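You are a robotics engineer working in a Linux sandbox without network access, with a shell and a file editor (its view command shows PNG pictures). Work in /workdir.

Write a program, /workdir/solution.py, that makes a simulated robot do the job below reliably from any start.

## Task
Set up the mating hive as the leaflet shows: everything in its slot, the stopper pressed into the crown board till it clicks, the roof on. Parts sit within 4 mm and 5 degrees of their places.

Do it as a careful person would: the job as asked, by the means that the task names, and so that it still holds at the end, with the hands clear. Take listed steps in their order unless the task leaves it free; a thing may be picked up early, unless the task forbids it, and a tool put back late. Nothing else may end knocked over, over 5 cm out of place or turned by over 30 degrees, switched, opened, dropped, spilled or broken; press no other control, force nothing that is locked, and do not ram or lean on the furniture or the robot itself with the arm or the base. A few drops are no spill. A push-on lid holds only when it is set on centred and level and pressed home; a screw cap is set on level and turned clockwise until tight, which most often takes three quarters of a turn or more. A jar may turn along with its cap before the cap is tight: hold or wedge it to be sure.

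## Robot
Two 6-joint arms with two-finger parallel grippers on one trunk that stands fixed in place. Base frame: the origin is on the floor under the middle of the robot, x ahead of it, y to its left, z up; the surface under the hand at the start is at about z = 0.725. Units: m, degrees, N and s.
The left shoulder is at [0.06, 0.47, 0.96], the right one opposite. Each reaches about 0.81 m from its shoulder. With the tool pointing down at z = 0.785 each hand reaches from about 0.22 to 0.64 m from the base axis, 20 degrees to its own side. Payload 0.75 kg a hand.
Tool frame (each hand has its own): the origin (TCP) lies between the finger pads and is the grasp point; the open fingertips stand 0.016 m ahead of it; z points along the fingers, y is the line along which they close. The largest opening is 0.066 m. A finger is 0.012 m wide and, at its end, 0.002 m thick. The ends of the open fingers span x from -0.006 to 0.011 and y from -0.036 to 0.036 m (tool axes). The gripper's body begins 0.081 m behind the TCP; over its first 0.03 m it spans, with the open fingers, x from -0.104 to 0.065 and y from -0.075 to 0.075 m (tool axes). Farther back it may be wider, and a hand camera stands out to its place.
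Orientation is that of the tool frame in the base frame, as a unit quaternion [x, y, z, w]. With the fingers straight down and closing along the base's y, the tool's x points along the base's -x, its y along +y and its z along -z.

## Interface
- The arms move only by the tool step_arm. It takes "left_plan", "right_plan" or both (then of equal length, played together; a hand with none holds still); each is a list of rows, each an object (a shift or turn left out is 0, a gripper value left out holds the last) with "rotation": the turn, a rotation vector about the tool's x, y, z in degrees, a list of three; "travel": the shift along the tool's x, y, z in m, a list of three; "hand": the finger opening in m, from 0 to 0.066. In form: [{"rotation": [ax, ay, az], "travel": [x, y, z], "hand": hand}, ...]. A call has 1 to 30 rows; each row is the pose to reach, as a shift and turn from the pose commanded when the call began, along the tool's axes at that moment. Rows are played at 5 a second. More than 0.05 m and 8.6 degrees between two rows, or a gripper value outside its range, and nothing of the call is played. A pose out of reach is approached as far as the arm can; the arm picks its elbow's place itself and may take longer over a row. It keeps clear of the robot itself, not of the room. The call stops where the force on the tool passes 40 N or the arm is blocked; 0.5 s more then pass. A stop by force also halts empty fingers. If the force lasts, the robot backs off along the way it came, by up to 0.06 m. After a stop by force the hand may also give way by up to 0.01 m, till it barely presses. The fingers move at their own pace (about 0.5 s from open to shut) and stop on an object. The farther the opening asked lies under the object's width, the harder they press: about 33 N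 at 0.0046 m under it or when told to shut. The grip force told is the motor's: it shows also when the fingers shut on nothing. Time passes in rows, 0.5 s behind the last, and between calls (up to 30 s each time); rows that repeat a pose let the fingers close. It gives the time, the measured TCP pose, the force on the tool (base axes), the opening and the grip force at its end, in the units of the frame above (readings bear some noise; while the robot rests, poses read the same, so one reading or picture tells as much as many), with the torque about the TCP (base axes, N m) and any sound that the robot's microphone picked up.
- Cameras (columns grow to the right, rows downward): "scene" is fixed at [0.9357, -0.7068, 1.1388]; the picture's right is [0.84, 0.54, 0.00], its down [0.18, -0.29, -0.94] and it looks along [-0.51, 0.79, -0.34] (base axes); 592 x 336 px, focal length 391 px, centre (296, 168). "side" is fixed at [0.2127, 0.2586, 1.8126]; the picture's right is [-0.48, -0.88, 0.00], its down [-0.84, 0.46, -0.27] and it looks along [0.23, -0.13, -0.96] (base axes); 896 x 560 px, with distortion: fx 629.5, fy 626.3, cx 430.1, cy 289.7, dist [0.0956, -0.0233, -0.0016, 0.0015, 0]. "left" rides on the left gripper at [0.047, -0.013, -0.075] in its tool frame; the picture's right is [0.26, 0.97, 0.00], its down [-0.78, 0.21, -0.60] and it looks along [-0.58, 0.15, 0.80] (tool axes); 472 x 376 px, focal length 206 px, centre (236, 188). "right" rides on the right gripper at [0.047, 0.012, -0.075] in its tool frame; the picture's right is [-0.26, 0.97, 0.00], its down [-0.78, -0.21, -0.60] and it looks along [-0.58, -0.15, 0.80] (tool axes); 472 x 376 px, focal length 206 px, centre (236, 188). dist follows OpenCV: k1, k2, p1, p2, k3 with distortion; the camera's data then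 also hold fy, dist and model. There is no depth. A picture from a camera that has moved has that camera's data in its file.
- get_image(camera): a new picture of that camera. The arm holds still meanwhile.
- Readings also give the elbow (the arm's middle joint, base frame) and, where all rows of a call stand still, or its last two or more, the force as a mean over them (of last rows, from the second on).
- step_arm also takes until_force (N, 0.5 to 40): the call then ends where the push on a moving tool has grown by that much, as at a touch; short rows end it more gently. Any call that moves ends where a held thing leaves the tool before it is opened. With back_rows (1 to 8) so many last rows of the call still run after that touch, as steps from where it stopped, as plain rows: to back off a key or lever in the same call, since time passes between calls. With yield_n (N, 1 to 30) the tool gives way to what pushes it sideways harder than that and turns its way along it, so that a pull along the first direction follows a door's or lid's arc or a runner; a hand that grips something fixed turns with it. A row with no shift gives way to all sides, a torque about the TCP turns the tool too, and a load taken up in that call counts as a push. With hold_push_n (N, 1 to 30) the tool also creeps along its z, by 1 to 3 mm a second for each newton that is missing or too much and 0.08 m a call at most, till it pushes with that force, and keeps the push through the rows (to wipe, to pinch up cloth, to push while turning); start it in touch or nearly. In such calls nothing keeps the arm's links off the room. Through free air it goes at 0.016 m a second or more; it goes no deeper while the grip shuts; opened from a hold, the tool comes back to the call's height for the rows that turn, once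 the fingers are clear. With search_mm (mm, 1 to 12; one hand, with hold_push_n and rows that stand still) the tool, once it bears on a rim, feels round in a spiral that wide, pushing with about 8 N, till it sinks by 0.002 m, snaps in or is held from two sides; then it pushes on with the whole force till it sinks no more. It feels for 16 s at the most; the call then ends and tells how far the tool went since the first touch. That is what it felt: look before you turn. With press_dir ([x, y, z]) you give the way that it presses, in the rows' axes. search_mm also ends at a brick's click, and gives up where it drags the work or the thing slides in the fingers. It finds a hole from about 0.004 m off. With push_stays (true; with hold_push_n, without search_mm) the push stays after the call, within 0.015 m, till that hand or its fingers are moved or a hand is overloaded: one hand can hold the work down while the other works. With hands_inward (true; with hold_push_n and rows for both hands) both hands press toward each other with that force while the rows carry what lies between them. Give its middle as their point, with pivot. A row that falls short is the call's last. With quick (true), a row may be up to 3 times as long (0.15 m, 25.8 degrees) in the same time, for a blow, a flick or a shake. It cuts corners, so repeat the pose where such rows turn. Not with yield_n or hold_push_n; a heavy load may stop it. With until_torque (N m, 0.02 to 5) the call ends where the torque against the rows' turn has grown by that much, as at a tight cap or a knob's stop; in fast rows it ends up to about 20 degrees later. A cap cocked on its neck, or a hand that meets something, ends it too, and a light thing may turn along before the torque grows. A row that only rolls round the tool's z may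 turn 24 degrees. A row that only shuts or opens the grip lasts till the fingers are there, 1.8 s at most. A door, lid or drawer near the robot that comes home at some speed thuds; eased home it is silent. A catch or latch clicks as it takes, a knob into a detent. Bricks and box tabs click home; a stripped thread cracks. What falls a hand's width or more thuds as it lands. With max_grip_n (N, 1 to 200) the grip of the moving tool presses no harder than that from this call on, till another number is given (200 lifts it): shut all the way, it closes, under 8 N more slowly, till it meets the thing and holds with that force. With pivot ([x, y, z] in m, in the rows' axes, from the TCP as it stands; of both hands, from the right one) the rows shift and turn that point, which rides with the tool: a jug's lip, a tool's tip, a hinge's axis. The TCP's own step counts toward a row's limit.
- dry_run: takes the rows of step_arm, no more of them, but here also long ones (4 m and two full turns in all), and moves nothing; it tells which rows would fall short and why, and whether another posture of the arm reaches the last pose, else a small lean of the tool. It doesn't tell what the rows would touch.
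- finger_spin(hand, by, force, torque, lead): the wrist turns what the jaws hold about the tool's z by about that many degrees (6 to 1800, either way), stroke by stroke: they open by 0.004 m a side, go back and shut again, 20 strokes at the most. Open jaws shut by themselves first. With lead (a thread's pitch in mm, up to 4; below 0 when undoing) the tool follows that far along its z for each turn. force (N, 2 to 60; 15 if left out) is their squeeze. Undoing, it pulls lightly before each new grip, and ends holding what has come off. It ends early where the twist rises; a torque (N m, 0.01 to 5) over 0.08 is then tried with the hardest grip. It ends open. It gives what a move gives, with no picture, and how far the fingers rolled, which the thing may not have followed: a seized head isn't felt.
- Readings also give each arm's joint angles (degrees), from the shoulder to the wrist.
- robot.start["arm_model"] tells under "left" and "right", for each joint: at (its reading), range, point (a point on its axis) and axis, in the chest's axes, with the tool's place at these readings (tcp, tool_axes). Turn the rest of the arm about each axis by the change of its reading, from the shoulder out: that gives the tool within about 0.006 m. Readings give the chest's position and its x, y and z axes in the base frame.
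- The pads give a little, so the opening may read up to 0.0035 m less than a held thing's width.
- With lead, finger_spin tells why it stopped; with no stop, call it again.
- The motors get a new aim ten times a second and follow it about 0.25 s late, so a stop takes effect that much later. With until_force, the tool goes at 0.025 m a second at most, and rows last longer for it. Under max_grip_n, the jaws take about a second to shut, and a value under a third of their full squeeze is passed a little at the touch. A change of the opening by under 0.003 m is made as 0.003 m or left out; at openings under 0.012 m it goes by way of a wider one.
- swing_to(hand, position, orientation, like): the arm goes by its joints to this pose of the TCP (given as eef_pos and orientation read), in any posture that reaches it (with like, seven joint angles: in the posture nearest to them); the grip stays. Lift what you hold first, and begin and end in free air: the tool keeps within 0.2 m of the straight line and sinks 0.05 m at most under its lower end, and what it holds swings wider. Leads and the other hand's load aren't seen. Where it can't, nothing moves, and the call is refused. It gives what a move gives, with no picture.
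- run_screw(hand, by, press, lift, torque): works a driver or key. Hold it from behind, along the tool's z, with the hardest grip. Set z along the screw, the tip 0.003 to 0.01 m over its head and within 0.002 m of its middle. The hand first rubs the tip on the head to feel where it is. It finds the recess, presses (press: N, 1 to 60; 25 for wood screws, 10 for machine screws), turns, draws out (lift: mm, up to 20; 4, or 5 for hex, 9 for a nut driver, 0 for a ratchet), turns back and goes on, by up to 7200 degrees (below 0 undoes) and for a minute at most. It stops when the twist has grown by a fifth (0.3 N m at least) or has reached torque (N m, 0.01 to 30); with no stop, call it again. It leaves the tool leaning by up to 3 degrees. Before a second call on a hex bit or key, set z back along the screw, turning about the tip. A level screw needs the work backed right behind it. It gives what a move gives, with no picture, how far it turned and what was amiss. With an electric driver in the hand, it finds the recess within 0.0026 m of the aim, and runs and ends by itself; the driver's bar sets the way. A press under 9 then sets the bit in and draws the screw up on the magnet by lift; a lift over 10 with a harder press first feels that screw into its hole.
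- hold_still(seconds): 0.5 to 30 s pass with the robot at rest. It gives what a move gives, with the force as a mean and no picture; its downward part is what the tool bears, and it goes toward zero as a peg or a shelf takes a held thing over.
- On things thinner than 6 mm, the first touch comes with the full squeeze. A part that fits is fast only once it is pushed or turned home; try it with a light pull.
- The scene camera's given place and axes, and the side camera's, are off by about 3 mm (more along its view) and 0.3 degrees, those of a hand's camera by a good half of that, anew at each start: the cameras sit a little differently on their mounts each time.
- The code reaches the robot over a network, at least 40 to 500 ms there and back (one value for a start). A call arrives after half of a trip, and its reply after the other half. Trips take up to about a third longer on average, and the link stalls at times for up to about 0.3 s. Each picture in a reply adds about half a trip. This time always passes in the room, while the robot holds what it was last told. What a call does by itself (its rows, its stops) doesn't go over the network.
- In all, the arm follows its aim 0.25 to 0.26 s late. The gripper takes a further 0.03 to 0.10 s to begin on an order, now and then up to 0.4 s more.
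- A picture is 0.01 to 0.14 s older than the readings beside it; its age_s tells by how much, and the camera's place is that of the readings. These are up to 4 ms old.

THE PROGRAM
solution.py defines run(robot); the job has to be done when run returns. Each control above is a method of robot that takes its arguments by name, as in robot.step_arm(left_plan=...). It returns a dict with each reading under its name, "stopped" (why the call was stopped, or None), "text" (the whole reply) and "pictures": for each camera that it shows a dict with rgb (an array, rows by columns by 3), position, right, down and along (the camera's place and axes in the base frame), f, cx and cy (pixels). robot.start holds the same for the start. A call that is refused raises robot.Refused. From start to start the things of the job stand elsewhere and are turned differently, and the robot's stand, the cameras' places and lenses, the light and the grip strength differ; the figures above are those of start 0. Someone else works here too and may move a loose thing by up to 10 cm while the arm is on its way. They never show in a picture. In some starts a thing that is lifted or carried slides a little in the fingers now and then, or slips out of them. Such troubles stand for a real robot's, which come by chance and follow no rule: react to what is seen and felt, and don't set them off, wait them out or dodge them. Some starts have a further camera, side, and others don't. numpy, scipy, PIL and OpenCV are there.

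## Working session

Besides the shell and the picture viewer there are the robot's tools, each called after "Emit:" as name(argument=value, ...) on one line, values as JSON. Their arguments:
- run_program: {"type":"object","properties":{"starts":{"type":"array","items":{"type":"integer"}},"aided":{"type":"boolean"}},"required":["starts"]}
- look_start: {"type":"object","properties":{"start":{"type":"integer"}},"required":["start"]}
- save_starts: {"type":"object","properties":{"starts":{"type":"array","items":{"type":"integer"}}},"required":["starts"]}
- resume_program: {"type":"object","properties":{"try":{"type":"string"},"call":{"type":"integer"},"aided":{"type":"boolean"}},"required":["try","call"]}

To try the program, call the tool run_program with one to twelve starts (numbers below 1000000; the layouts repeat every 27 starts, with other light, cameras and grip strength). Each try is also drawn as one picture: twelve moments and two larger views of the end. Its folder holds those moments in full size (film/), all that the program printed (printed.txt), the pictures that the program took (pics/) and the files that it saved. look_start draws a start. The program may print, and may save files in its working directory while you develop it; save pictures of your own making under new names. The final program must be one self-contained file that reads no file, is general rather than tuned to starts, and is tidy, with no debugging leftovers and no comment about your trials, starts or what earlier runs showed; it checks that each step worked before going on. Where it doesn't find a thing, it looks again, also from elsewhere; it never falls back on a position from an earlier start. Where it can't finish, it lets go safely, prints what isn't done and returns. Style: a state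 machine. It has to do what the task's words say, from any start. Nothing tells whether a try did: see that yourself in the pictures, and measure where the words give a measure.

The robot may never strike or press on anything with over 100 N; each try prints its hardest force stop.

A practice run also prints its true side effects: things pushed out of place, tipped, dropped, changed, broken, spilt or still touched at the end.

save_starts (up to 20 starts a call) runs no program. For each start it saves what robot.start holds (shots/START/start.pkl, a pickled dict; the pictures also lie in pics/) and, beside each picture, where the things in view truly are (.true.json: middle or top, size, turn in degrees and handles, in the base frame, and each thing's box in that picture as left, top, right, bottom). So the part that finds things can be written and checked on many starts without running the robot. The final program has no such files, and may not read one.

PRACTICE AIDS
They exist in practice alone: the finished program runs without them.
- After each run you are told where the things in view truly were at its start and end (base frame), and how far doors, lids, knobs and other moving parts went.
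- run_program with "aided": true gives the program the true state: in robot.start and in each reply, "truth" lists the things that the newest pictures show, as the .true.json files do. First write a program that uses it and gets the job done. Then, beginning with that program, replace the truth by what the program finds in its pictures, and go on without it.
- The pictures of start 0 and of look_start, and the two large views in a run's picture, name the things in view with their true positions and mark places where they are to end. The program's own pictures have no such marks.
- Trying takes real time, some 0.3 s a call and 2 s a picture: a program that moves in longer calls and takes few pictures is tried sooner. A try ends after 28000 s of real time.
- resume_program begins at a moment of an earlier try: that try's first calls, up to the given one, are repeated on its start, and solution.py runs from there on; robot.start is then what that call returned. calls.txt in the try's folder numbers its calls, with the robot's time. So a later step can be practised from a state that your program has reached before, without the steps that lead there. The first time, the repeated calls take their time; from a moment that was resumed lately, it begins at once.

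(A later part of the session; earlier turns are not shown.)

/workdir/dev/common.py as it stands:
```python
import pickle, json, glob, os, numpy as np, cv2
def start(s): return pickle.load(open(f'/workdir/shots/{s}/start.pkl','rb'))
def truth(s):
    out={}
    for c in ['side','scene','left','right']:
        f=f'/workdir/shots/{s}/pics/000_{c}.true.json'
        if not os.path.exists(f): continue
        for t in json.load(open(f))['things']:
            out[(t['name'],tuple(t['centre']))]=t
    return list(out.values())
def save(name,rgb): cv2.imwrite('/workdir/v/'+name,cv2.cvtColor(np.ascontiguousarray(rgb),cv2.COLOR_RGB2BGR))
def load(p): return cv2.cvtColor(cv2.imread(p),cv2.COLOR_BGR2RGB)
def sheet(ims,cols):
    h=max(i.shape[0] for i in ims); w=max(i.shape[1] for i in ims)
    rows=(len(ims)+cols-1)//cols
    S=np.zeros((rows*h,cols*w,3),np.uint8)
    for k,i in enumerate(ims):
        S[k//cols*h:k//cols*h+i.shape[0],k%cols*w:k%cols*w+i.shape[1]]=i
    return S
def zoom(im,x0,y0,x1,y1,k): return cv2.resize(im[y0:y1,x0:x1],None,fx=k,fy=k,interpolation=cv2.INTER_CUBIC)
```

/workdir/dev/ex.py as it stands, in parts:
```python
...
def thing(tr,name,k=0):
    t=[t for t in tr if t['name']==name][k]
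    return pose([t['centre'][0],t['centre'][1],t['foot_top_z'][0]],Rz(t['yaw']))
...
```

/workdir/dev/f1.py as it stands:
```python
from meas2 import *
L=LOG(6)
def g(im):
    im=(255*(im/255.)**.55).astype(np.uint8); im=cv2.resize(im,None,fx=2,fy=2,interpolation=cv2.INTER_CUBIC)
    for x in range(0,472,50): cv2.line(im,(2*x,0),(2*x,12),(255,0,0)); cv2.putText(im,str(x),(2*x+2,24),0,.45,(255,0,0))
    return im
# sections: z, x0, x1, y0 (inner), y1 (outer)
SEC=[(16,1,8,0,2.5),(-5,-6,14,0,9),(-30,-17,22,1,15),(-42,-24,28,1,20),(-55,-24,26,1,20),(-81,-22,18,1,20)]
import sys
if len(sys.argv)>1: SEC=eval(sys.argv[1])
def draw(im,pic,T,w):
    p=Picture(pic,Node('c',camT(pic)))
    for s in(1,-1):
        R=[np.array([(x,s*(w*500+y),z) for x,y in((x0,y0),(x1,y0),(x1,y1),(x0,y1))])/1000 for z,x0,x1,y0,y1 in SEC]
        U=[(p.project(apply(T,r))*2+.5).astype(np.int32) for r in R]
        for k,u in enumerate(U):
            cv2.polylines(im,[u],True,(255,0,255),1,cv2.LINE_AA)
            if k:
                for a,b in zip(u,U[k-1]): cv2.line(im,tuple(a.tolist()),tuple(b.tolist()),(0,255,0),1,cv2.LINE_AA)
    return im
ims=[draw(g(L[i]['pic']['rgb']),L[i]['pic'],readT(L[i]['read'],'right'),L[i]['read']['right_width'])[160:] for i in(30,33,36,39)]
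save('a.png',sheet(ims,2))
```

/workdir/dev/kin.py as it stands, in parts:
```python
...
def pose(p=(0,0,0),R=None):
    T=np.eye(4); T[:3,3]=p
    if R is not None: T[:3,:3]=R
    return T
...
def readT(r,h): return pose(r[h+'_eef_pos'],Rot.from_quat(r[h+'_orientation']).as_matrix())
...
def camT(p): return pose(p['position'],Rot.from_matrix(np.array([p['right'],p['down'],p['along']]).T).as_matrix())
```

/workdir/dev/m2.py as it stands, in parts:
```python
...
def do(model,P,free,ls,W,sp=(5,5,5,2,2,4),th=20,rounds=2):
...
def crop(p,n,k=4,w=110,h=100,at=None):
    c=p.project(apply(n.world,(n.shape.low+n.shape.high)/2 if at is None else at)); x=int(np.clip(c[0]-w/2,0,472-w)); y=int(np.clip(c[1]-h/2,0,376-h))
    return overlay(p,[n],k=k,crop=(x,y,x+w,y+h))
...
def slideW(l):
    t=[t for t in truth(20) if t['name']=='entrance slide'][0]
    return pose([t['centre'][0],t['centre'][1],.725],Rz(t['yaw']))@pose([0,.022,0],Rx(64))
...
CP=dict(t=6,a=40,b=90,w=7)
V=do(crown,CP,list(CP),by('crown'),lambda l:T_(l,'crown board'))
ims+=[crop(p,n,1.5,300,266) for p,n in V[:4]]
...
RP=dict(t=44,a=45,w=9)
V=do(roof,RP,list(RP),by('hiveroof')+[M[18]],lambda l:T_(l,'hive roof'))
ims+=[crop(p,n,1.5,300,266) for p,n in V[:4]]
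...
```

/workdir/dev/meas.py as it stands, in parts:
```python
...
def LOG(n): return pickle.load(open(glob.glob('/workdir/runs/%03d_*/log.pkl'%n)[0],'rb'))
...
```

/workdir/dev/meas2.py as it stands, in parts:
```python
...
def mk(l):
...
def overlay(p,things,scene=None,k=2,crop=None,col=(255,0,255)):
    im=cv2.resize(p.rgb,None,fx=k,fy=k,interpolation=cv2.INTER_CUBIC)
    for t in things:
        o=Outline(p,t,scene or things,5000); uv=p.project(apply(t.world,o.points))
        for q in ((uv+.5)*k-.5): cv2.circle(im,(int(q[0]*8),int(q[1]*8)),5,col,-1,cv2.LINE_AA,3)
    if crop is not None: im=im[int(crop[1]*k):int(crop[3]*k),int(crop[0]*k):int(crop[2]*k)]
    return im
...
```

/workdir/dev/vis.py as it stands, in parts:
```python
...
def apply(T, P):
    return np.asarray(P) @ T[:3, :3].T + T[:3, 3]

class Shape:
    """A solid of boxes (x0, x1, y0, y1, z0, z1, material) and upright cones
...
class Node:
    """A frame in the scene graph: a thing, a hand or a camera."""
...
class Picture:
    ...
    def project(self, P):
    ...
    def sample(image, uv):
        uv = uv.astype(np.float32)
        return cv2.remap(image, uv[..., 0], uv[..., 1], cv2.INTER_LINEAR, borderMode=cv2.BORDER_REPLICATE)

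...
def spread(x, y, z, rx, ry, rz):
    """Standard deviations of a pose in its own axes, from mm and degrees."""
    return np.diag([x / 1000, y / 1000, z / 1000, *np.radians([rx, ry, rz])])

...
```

View /workdir/v/a.png

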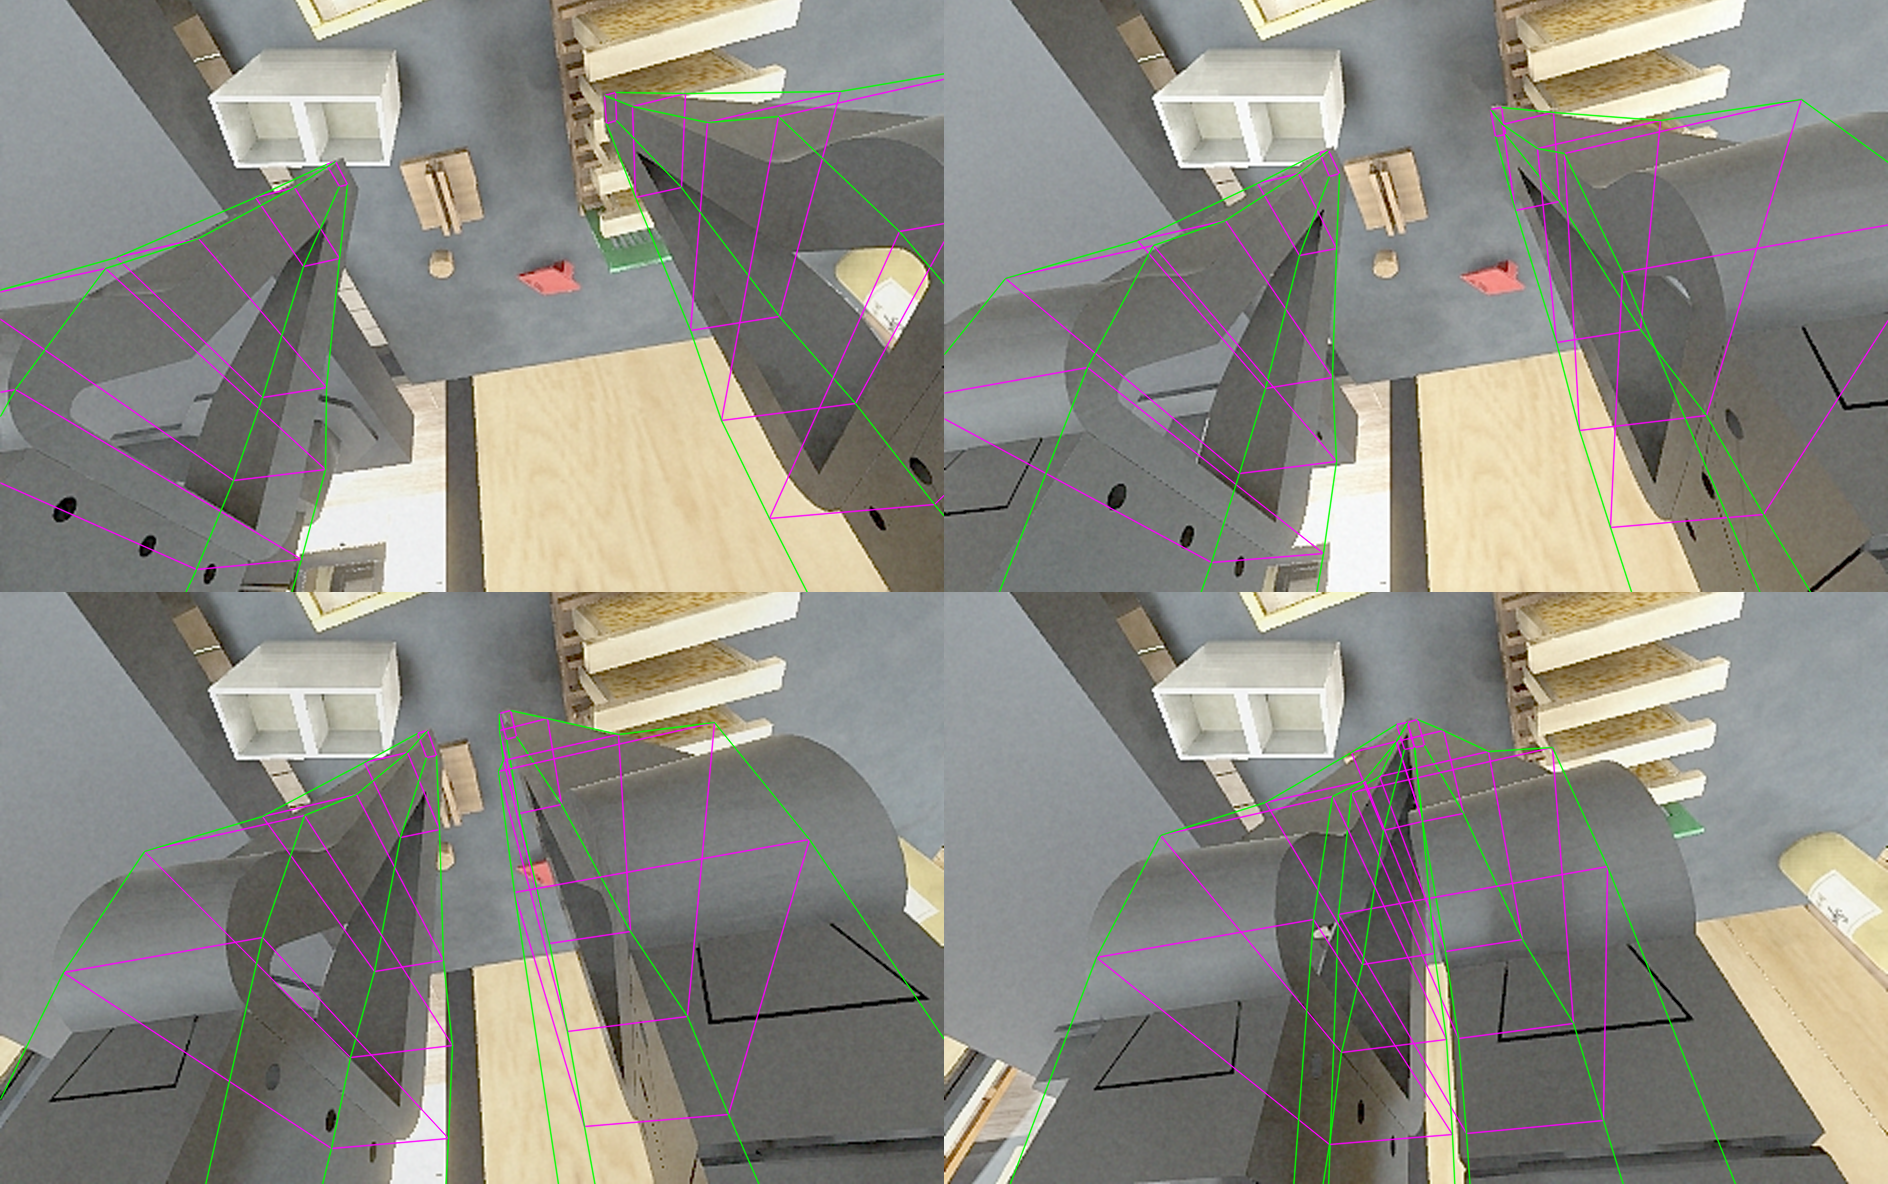

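```bash
cd /workdir/dev; python f1.py "[(16,0,8,0,2.5),(-5,-8,13,.5,9),(-30,-19,20,2,17),(-45,-25,26,3,26),(-55,-25,26,3.5,27),(-81,-22,18,4,26)]"; python -c "
from meas2 import *
a=load('../v/a.png'); save('a.png',cv2.resize(a,None,fx=.55,fy=.55,interpolation=cv2.INTER_AREA))
L=LOG(5)
print([(i,l['tag']) for i,l in enumerate(L)])
save('b.png',sheet([L[i]['pic']['rgb'][:250] for i in range(33,45) ],3))
"
```

```text
[(0, 'matinghive_-90_90_140'), (1, 'matinghive_-90_90_140'), (2, 'matinghive_-90_60_140'), (3, 'matinghive_-90_60_140'), (4, 'matinghive_-90_40_140'), (5, 'matinghive_-90_40_140'), (6, 'matinghive_0_60_140'), (7, 'matinghive_180_60_140'), (8, 'matinghive_180_60_140'), (9, 'hiveroof_0_85_200'), (10, 'crownboard_0_85_170'), (11, 'hiveroof_90_45_200'), (12, 'crownboard_90_45_170'), (13, 'hiveroof_0_40_200'), (14, 'hiveroof_-90_45_250'), (15, 'crownboard_-90_45_170'), (16, 'hiveroof_180_40_200'), (17, 'crownboard_180_40_185'), (18, 'park'), (19, 'entranceslide_0_88_150'), (20, 'entranceslide_0_40_150'), (21, 'entranceslide_-90_45_130'), (22, 'entranceslide_-135_30_150'), (23, 'stopper_0_88_115'), (24, 'slideholder_0_88_140'), (25, 'fondantfeeder_0_88_145'), (26, 'stopper_90_45_115'), (27, 'slideholder_90_45_160'), (28, 'fondantfeeder_0_40_160'), (29, 'stopper_-90_45_100'), (30, 'slideholder_-90_45_160'), (31, 'fondantfeeder_-90_45_145'), (32, 'stopper_180_40_115'), (33, 'fondantfeeder_180_40_145'), (34, 'queenexcluder_0_88_155'), (35, 'frameholder_180_88_180'), (36, 'queenexcluder_0_50_140'), (37, 'frameholder_180_50_180'), (38, 'queenexcluder_0_30_140'), (39, 'queenexcluder_-90_30_170'), (40, 'queenexcluder_-90_60_155'), (41, 'frameholder_90_60_180'), (42, 'queenexcluder_-45_35_140'), (43, 'queenexcluder_90_40_155'), (44, 'frameholder_270_40_180')]
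```

View /workdir/v/a.png

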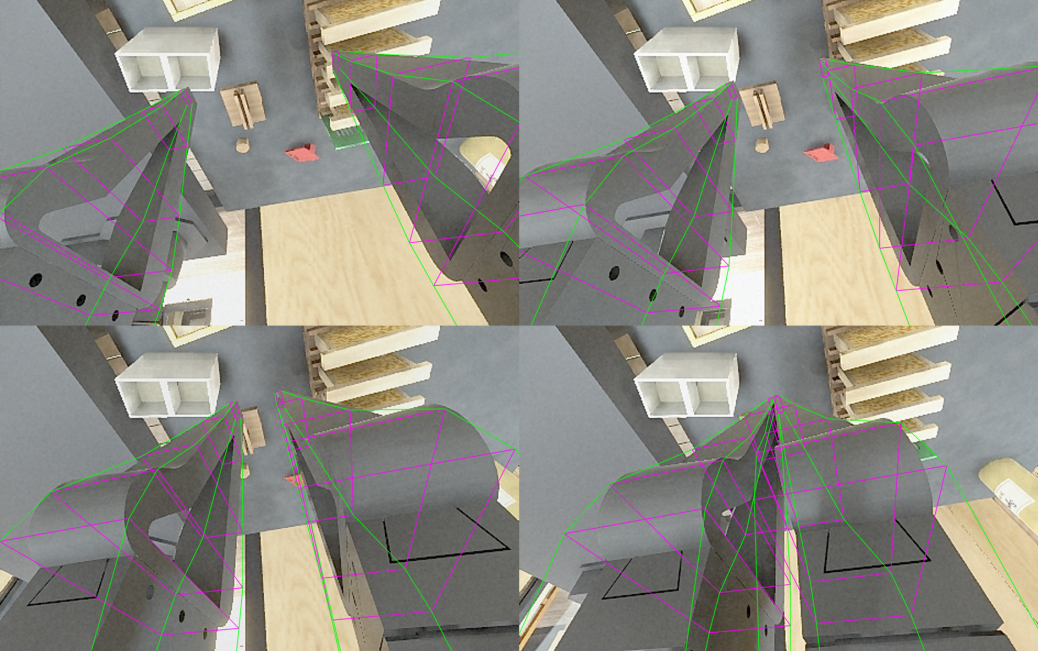

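View /workdir/v/b.png

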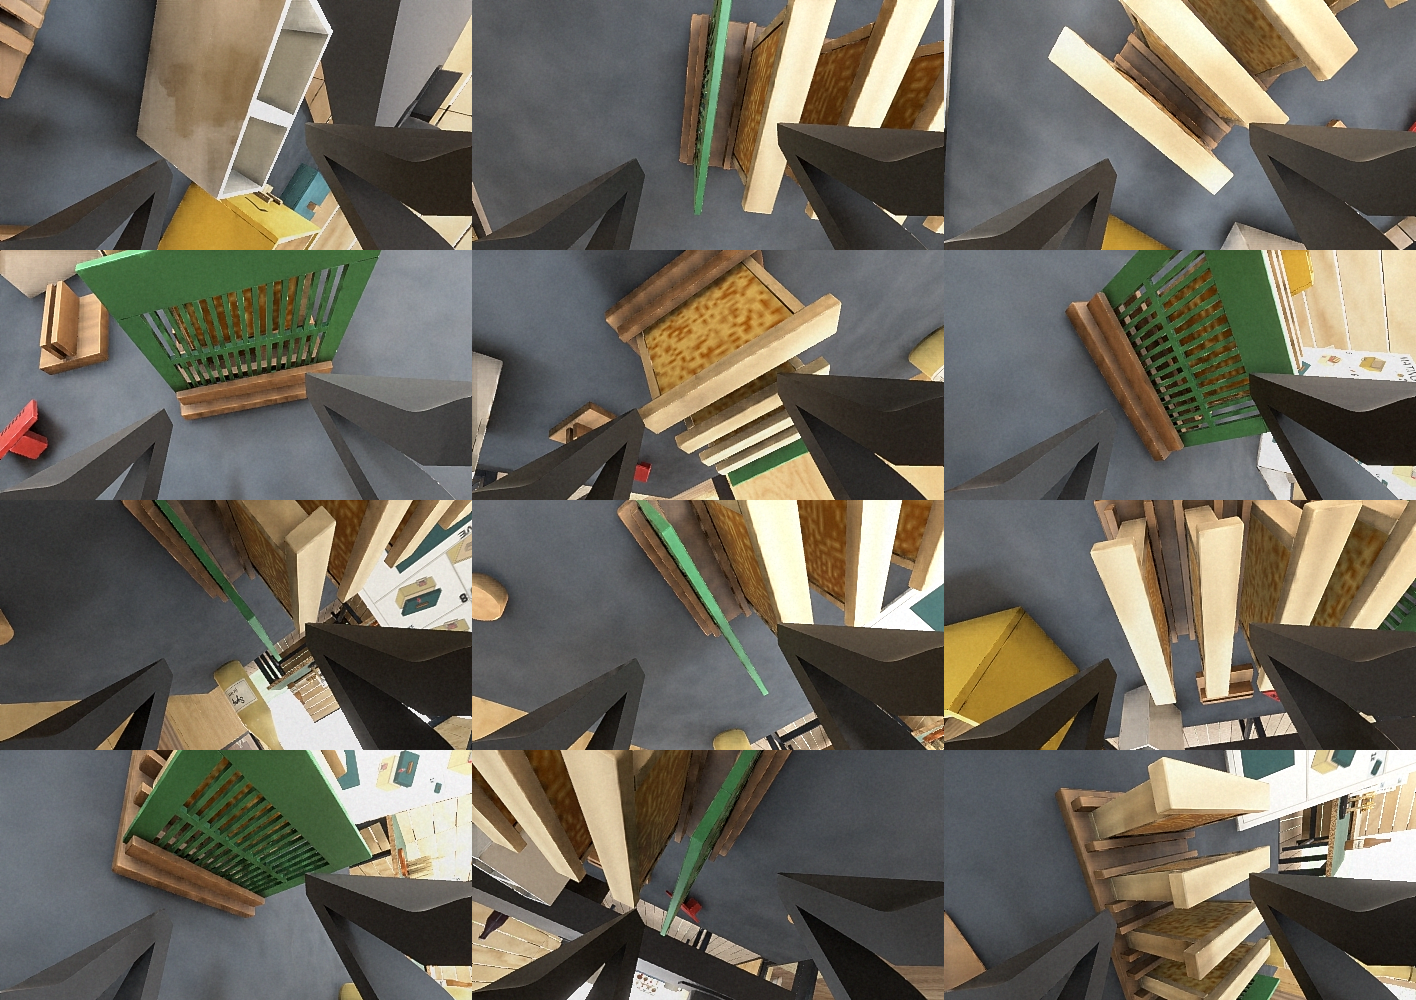

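```bash
cd /workdir/dev; cat > m3.py <<'EOF'
from meas2 import *
src=open('m2.py').read(); exec(src[src.index('def do('):src.index('ims=[]')])
M=LOG(5); tr=truth(20)
R=thing(tr,'frame holder')
for t in tr:
    if t['name'] in('comb frame','queen excluder'): print(t['name'],apply(inv(R),t['centre'])*1000,t['yaw'],t['tilt'],t['size'])
fx=sorted(apply(inv(R),t['centre'])[0]*1000 for t in tr if t['name']=='comb frame')
def frame(p,x=0,z=0):
    return [(x-9,x+9,-59,59,z+p['zb'],z+88,'cream')]+[(x-p['a'],x+p['a'],s*p['y0'],s*p['y1'],z,z+p['zb'],'cream') for s in(1,-1)]+[(x-p['a'],x+p['a'],-p['y0'],p['y0'],z,z+p['z1'],'cream'),(x-p['c'],x+p['c'],-p['y0'],p['y0'],z+p['z1'],z+p['zb'],'comb')]
def rack(p):
    B=[(-107,107,-60,60,0,12,'walnut')]
    for k in range(4):
        x=p['f0']+44*k; B+=frame(p,x,12)+[(x+s*p['r0'],x+s*p['r1'],-p['rl'],p['rl'],12,26,'walnut') for s in(1,-1)]
    x=p['e']; B+=[(x+s*p['e0'],x+s*p['e1'],-p['rl'],p['rl'],12,26,'walnut') for s in(1,-1)]
    return B+[(p['ex']-2,p['ex']+2,-59,59,12,110,'green')]
P=dict(zb=78,a=7,y0=44,y1=50,z1=6,c=5,f0=fx[0],r0=8,r1=13,rl=55,e=fx[3]+40,e0=3,e1=8,ex=fx[3]+41)
V=do(rack,P,list(P),M[34:45],lambda l:R,(5,5,5,2,2,4),20,3)
def exc(p):
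    B=[(-2,2,-59,59,p['t'],98,'green'),(-2,2,-59,59,0,p['b'],'green'),(-2,2,-p['s'],p['s'],p['m0'],p['m1'],'green')]+[(-2,2,s*p['s'],s*59,p['b'],p['t'],'green') for s in(1,-1)]
    return B+[(-2,2,k*p['d']-p['w'],k*p['d']+p['w'],z0,z1,'green') for k in np.arange(p['n'])-(p['n']-1)/2 for z0,z1 in((p['b'],p['m0']),(p['m1'],p['t']))]
ims=[overlay(p,[n],k=2,crop=(0,0,472,250)) for p,n in V if p.l['tag'] in('frameholder_180_50_180','frameholder_270_40_180','frameholder_90_60_180')]
p=mk(M[36]); X=thing(tr,'queen excluder'); n=Node('e',X,Shape([(-2,2,-59,59,0,98,'green')])); Fit([p],[n],[n],{p.node:spread(5,5,5,2,2,4)},5)
Y,Z=np.meshgrid(np.arange(-65,65,.2),np.arange(100,0,-.2)); uv=p.project(apply(X,np.stack([0*Y+2,Y,Z],-1)/1000))
ims.append(Picture.sample(p.rgb,uv))
save('a.png',sheet(ims,2))
EOF
python m3.py
```

```text
comb frame [-84.05   0.07  56.  ] -92.0 0 [0.018, 0.118, 0.088]
comb frame [-40.01  -0.4   56.  ] -92.0 0 [0.018, 0.118, 0.088]
comb frame [ 4.    0.14 56.  ] -92.0 0 [0.018, 0.118, 0.088]
comb frame [48.04 -0.32 56.  ] -92.0 0 [0.018, 0.118, 0.088]
queen excluder [88.09 -0.93 61.  ] -92.0 2 [0.004, 0.118, 0.098]
zb=78.97(0.04), a=8.45(0.04), y0=41.85(0.06), y1=47.34(0.06), z1=6.72(0.45), c=7.30(0.09), f0=-83.49(0.06), r0=9.80(0.07), r1=15.35(0.05), rl=56.82(0.07), e=90.09(0.08), e0=3.66(0.08), e1=9.25(0.09), ex=88.62(0.07)
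zb=79.07(0.04), a=8.89(0.03), y0=41.40(0.04), y1=47.08(0.05), z1=0.30(1.18), c=8.98(0.03), f0=-83.40(0.06), r0=10.22(0.04), r1=15.41(0.05), rl=56.89(0.07), e=89.28(0.08), e0=4.14(0.13), e1=10.06(0.07), ex=87.04(0.07)
   queenexcluder_0_88_155 730 0.62 [-2.3  -0.05  3.63  0.09 -0.7   1.8 ]
   frameholder_180_88_180 690 0.6 [-3.54 -1.34  2.07  1.07  0.1   1.85]
   queenexcluder_0_50_140 197 0.48 [-4.95 -0.35  4.53  1.2   0.03  2.02]
   frameholder_180_50_180 892 0.65 [-0.44 -1.38  1.71 -0.54  0.95  1.93]
   queenexcluder_0_30_140 352 0.45 [-0.84 -2.61  4.14  0.93 -0.38  1.97]
   queenexcluder_-90_30_170 635 0.57 [-2.96  0.64  1.55 -0.43 -0.65  1.8 ]
   queenexcluder_-90_60_155 610 0.6 [-1.74  0.87  2.27 -0.55 -0.61  1.83]
   frameholder_90_60_180 794 0.53 [-2.01 -2.01  3.5   0.13  0.77  1.92]
   queenexcluder_-45_35_140 332 0.47 [-0.5  -4.35  2.59  0.59 -0.29  1.79]
   queenexcluder_90_40_155 543 0.48 [-0.61 -0.09  5.01 -0.51  0.39  1.87]
   frameholder_270_40_180 1178 0.51 [-1.07  1.01  0.54 -0.51  0.21  1.95]
zb=79.07(0.04), a=8.88(0.03), y0=41.32(0.04), y1=47.03(0.05), z1=-1.94(1.41), c=8.98(0.03), f0=-83.49(0.06), r0=10.22(0.04), r1=15.44(0.05), rl=56.91(0.08), e=90.64(0.07), e0=2.76(0.13), e1=8.69(0.07), ex=86.53(0.07)
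```

View /workdir/v/a.png

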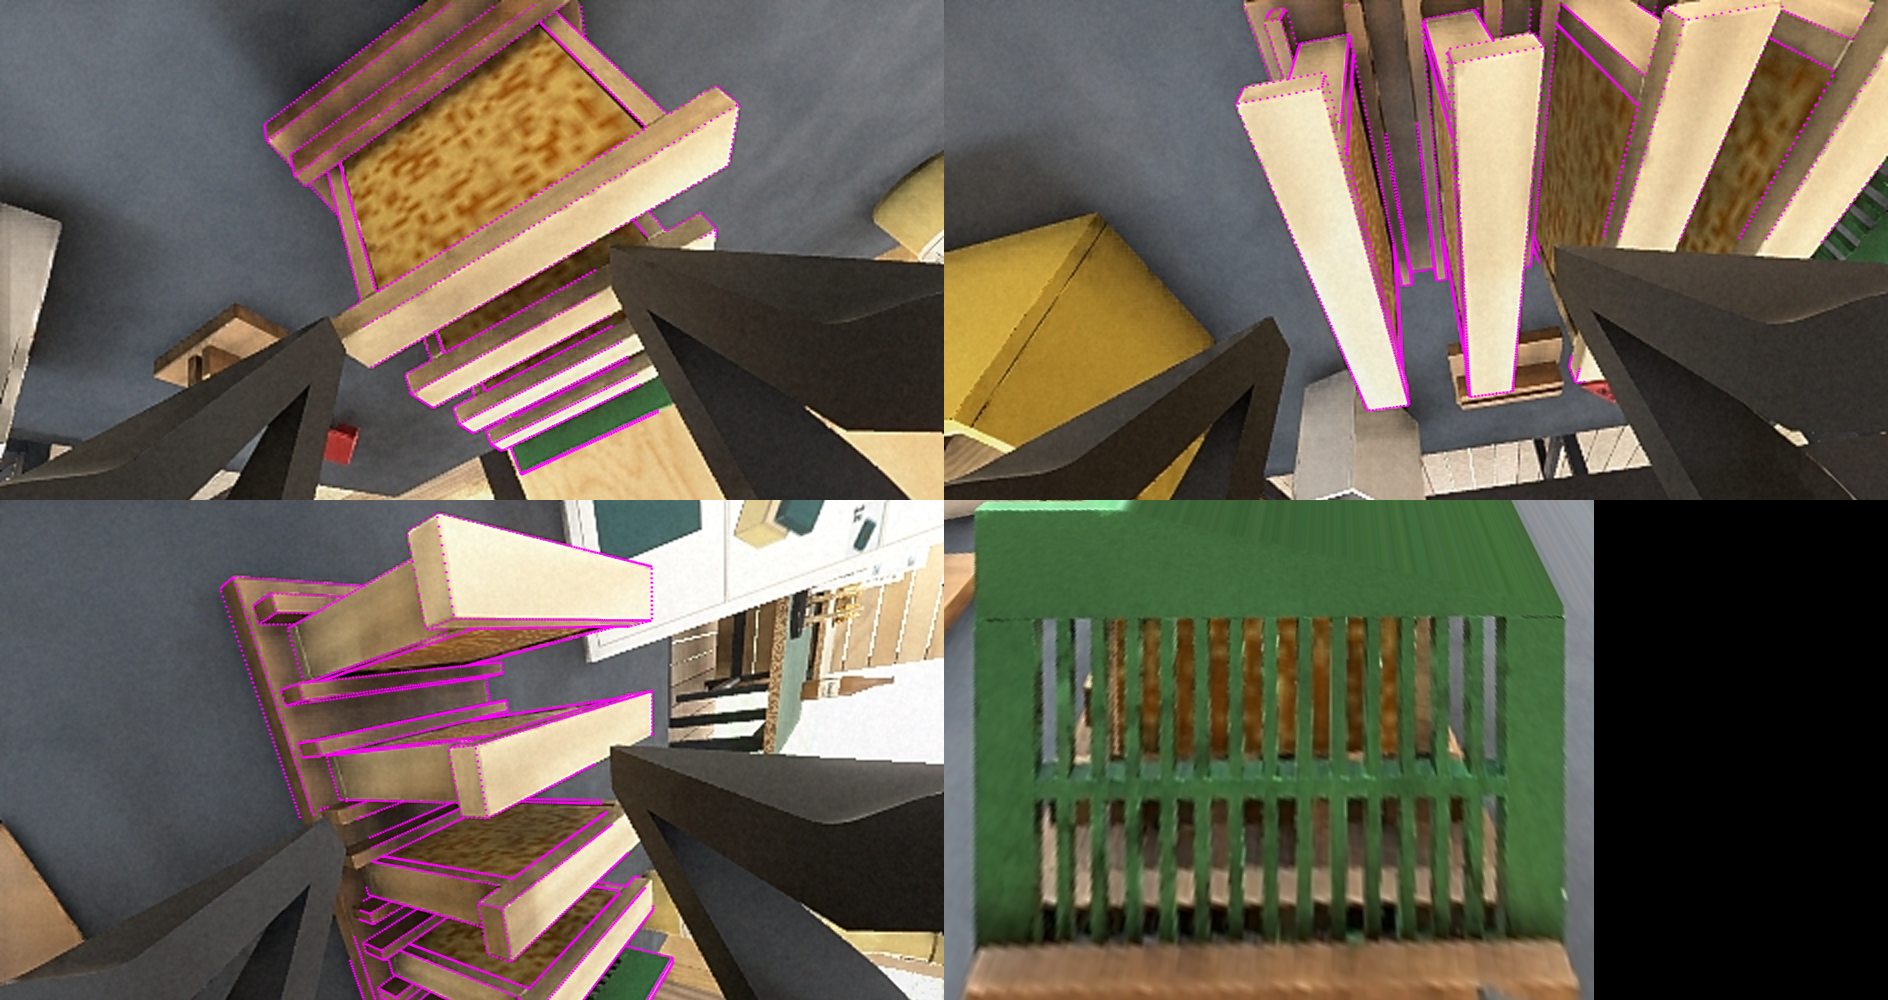

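```bash
cd /workdir/dev; cat > m4.py <<'EOF'
from meas2 import *
src=open('m2.py').read(); exec(src[src.index('def do('):src.index('ims=[]')])
M=LOG(5); tr=truth(20); ims=[]
X=thing(tr,'stopper')
for r0 in(9,10,11,12,13.5):
    sc=[]
    for i in(23,26,29,32):
        p=mk(M[i]); n=Node('s',X,Shape([],[(r0,13.5,0,22,'cork')])); f=Fit([p],[n],[n],{p.node:spread(3,3,3,1,1,2)},5); sc.append(f.share[n])
        if r0==11: ims.append(crop(p,n,4,90,80))
    print(r0,np.array(sc))
def slide(p):
    return [(-25,25,0,p['t'],0,p['h'],'red'),(-p['tw'],p['tw'],-p['td'],0,p['t0'],p['t1'],'red')]
SP=dict(t=3.4,h=56,tw=8,td=18,t0=40,t1=56)
def slideW(l):
    t=[t for t in truth(20) if t['name']=='entrance slide'][0]
    return pose([t['centre'][0],t['centre'][1],.725],Rz(t['yaw']))@pose([0,.022,0],Rx(64))
V=do(slide,SP,list(SP),M[19:23]+[M[36]],slideW,(8,8,8,3,3,4),5,2)
ims+=[crop(p,n,4,90,80) for p,n in V[:4]]
p,n=V[0]
Y,Z=np.meshgrid(np.arange(-36,36,.2),np.arange(60,-4,-.2)); ims.append(Picture.sample(p.rgb,p.project(apply(n.world,np.stack([Y,0*Y+3.4,Z],-1)/1000))))
X=thing(tr,'crown board')
for i in(10,12,15):
    p=mk(M[i]); n=Node('c',X,Shape([(-112,112,-59,59,0,6,'ply')]+[(s*40,s*95,-8.6,8.6,6,23,'beech') for s in(1,-1)])); Fit([p],[n],[n],{p.node:spread(5,5,5,2,2,4)},5)
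    Y,Z=np.meshgrid(np.arange(-18,18,.1),np.arange(16,-16,-.1)); ims.append(Picture.sample(p.rgb,p.project(apply(n.world,np.stack([Y,Z,0*Y+6],-1)/1000))))
save('a.png',sheet(ims,4))
print([t for t in tr if t['name'] in('entrance slide','stopper','crown board','hive roof')])
EOF
python m4.py
```

```text
9 [0.62 0.53 0.43 0.55]
10 [0.62 0.59 0.45 0.63]
11 [0.62 0.58 0.52 0.71]
12 [0.62 0.64 0.58 0.75]
13.5 [0.62 0.61 0.53 0.68]
t=3.38(0.12), h=56.09(0.37), tw=7.82(0.13), td=18.01(0.20), t0=38.68(0.58), t1=55.81(0.32)
   entranceslide_0_88_150 115 0.72 [ 1.15 -5.48  3.12 -0.23 -2.03  1.8 ]
   entranceslide_0_40_150 136 0.7 [1.46 2.79 3.53 0.04 0.74 2.06]
   entranceslide_-90_45_130 97 0.67 [ 4.26 -0.52  0.28  0.5   0.73  2.19]
   entranceslide_-135_30_150 104 0.56 [ 2.08 -4.15 -0.84  1.02  0.6   2.35]
   queenexcluder_0_50_140 47 0.47 [-6.19  2.72 -1.97 -0.73 -0.93  2.01]
t=3.38(0.12), h=56.08(0.37), tw=7.83(0.13), td=18.01(0.20), t0=38.67(0.58), t1=55.80(0.32)
[{'name': 'entrance slide', 'centre': [0.266, -0.303, 0.73], 'size': [0.05, 0.022, 0.056], 'yaw': 43.0, 'tilt': 64, 'foot_top_z': [0.708, 0.753], 'box': [105, 0, 162, 45]}, {'name': 'crown board', 'centre': [0.559, 0.479, 0.736], 'size': [0.224, 0.118, 0.023], 'yaw': 5.0, 'tilt': 0, 'foot_top_z': [0.725, 0.748]}, {'name': 'hive roof', 'centre': [0.316, 0.405, 0.758], 'size': [0.254, 0.148, 0.066], 'yaw': -90.0, 'tilt': 0, 'foot_top_z': [0.725, 0.791]}, {'name': 'stopper', 'centre': [0.393, -0.431, 0.736], 'size': [0.027, 0.027, 0.022], 'yaw': 89.0, 'tilt': 0, 'foot_top_z': [0.725, 0.747], 'box': [101, 125, 122, 143]}]
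```

View /workdir/v/a.png

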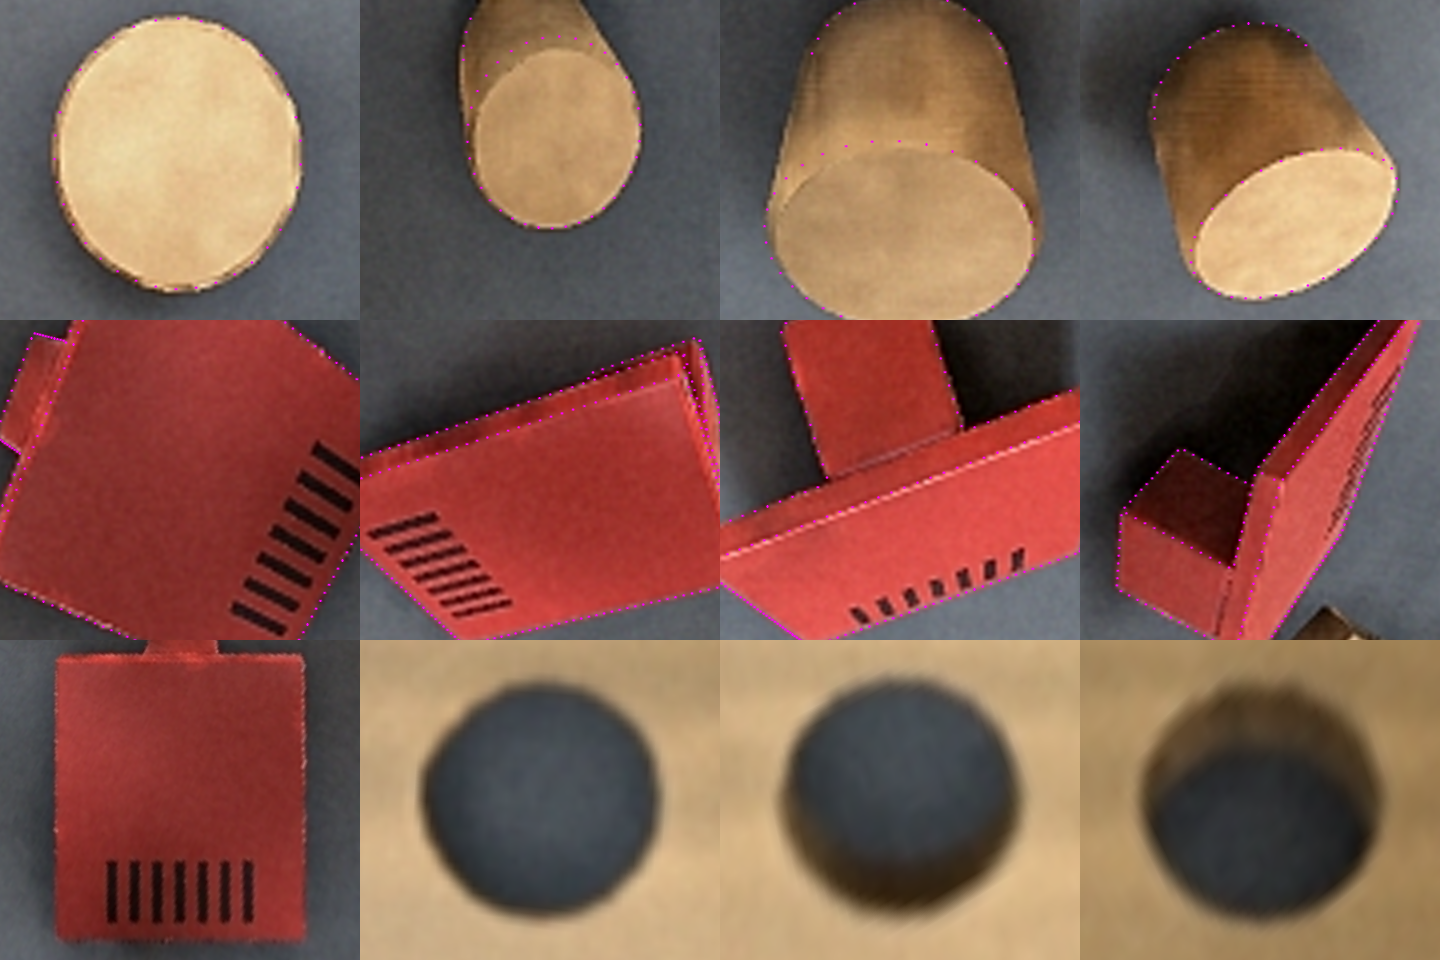

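```bash
cd /workdir/dev; python -c "
from meas2 import *
A=[]
for s in range(40):
    st=start(s); A.append([np.r_[(inv(readT(st,h))@camT(st['pictures'][h]))[:3,3]*1000,np.degrees(rv((inv(CAM[h])@inv(readT(st,h))@camT(st['pictures'][h]))[:3,:3])),st['pictures'][h]['f']] for h in('left','right')])
print(np.mean(A,0),np.std(A,0))
print(np.array([np.r_[start(s)['pictures']['scene']['position'],start(s)['pictures']['scene']['f']] for s in range(0,40,4)]))
for s in range(27):
    print(s,[(t['name'][:4],t['centre'][:2],t['yaw']) for t in truth(s) if t['name'] in('leaflet','syrup bottle','water pot','crown board')])
ims=[]
for s in (0,1,2,5,9,13,16,20,26):
    d=start(s)['pictures']['side']; p=Picture(d,Node('c',camT(d)))
    Y,X=np.meshgrid(np.arange(.8,-.8,-.003),np.arange(1.0,.0,-.003)); im=Picture.sample(p.rgb,p.project(np.stack([X,Y,0*X+.725],-1)))
    for x in(.2,.6): im[int((1-x)/.003),::4]=255
    im[::4,int(.8/.003)]=255
    ims.append(im)
save('a.png',sheet(ims,3))
"
```

```text
[[ 47.1  -12.51 -75.46   0.     0.     0.   205.7 ]
 [ 47.09  12.56 -74.59   0.    -0.    -0.   205.7 ]] [[0.67 0.81 0.17 0.07 0.05 0.06 0.  ]
 [0.63 0.6  0.19 0.07 0.07 0.07 0.  ]]
[[  0.94  -0.71   1.14 391.2 ]
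 [  0.16  -0.86   1.23 377.3 ]
 [  0.32  -0.78   1.32 397.9 ]
 [ -0.05  -1.04   1.41 461.6 ]
 [  0.72  -0.68   1.26 435.2 ]
 [ -0.02  -0.76   1.26 418.2 ]
 [ -0.4   -1.5    1.44 461.6 ]
 [  0.86  -0.78   1.2  447.2 ]
 [  0.12  -0.74   1.23 381.9 ]
 [ -0.01  -1.06   1.26 461.6 ]]
0 [('crow', [0.639, 0.42], 155.0)]
1 [('crow', [0.596, 0.306], -83.0)]
2 [('crow', [0.491, 0.477], 93.0)]
3 [('crow', [0.541, 0.426], -120.0)]
4 [('crow', [0.551, 0.346], -61.0), ('leaf', [0.681, -0.043], -87.0)]
5 [('crow', [0.617, 0.42], -80.0)]
6 [('crow', [0.524, 0.316], -90.0)]
7 [('crow', [0.502, 0.337], -86.0), ('leaf', [0.712, 0.114], -83.0)]
8 [('crow', [0.459, 0.429], 82.0)]
9 [('crow', [0.561, 0.456], 89.0)]
10 [('crow', [0.56, 0.361], -98.0)]
11 [('crow', [0.604, 0.334], 101.0)]
12 [('crow', [0.585, 0.377], -93.0)]
13 [('crow', [0.511, 0.344], 85.0), ('leaf', [0.726, -0.016], -92.0)]
14 [('crow', [0.646, 0.278], 60.0)]
15 [('crow', [0.558, 0.292], -105.0), ('leaf', [0.754, -0.106], -84.0)]
16 [('crow', [0.496, 0.462], -106.0)]
17 [('crow', [0.465, 0.207], -104.0), ('leaf', [0.724, -0.014], -89.0)]
18 [('crow', [0.586, 0.379], 23.0), ('leaf', [0.706, 0.04], -101.0)]
19 [('crow', [0.464, 0.268], -92.0)]
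20 [('crow', [0.559, 0.479], 5.0), ('leaf', [0.73, 0.069], -77.0)]
21 [('crow', [0.555, 0.378], -146.0), ('leaf', [0.715, -0.076], -85.0)]
22 [('crow', [0.62, 0.407], -100.0)]
23 [('crow', [0.494, 0.31], -85.0)]
24 [('crow', [0.524, 0.258], -93.0), ('leaf', [0.725, -0.096], -86.0)]
25 [('crow', [0.468, 0.314], 92.0), ('leaf', [0.701, 0.178], -75.0)]
26 [('crow', [0.639, 0.326], 92.0)]
```

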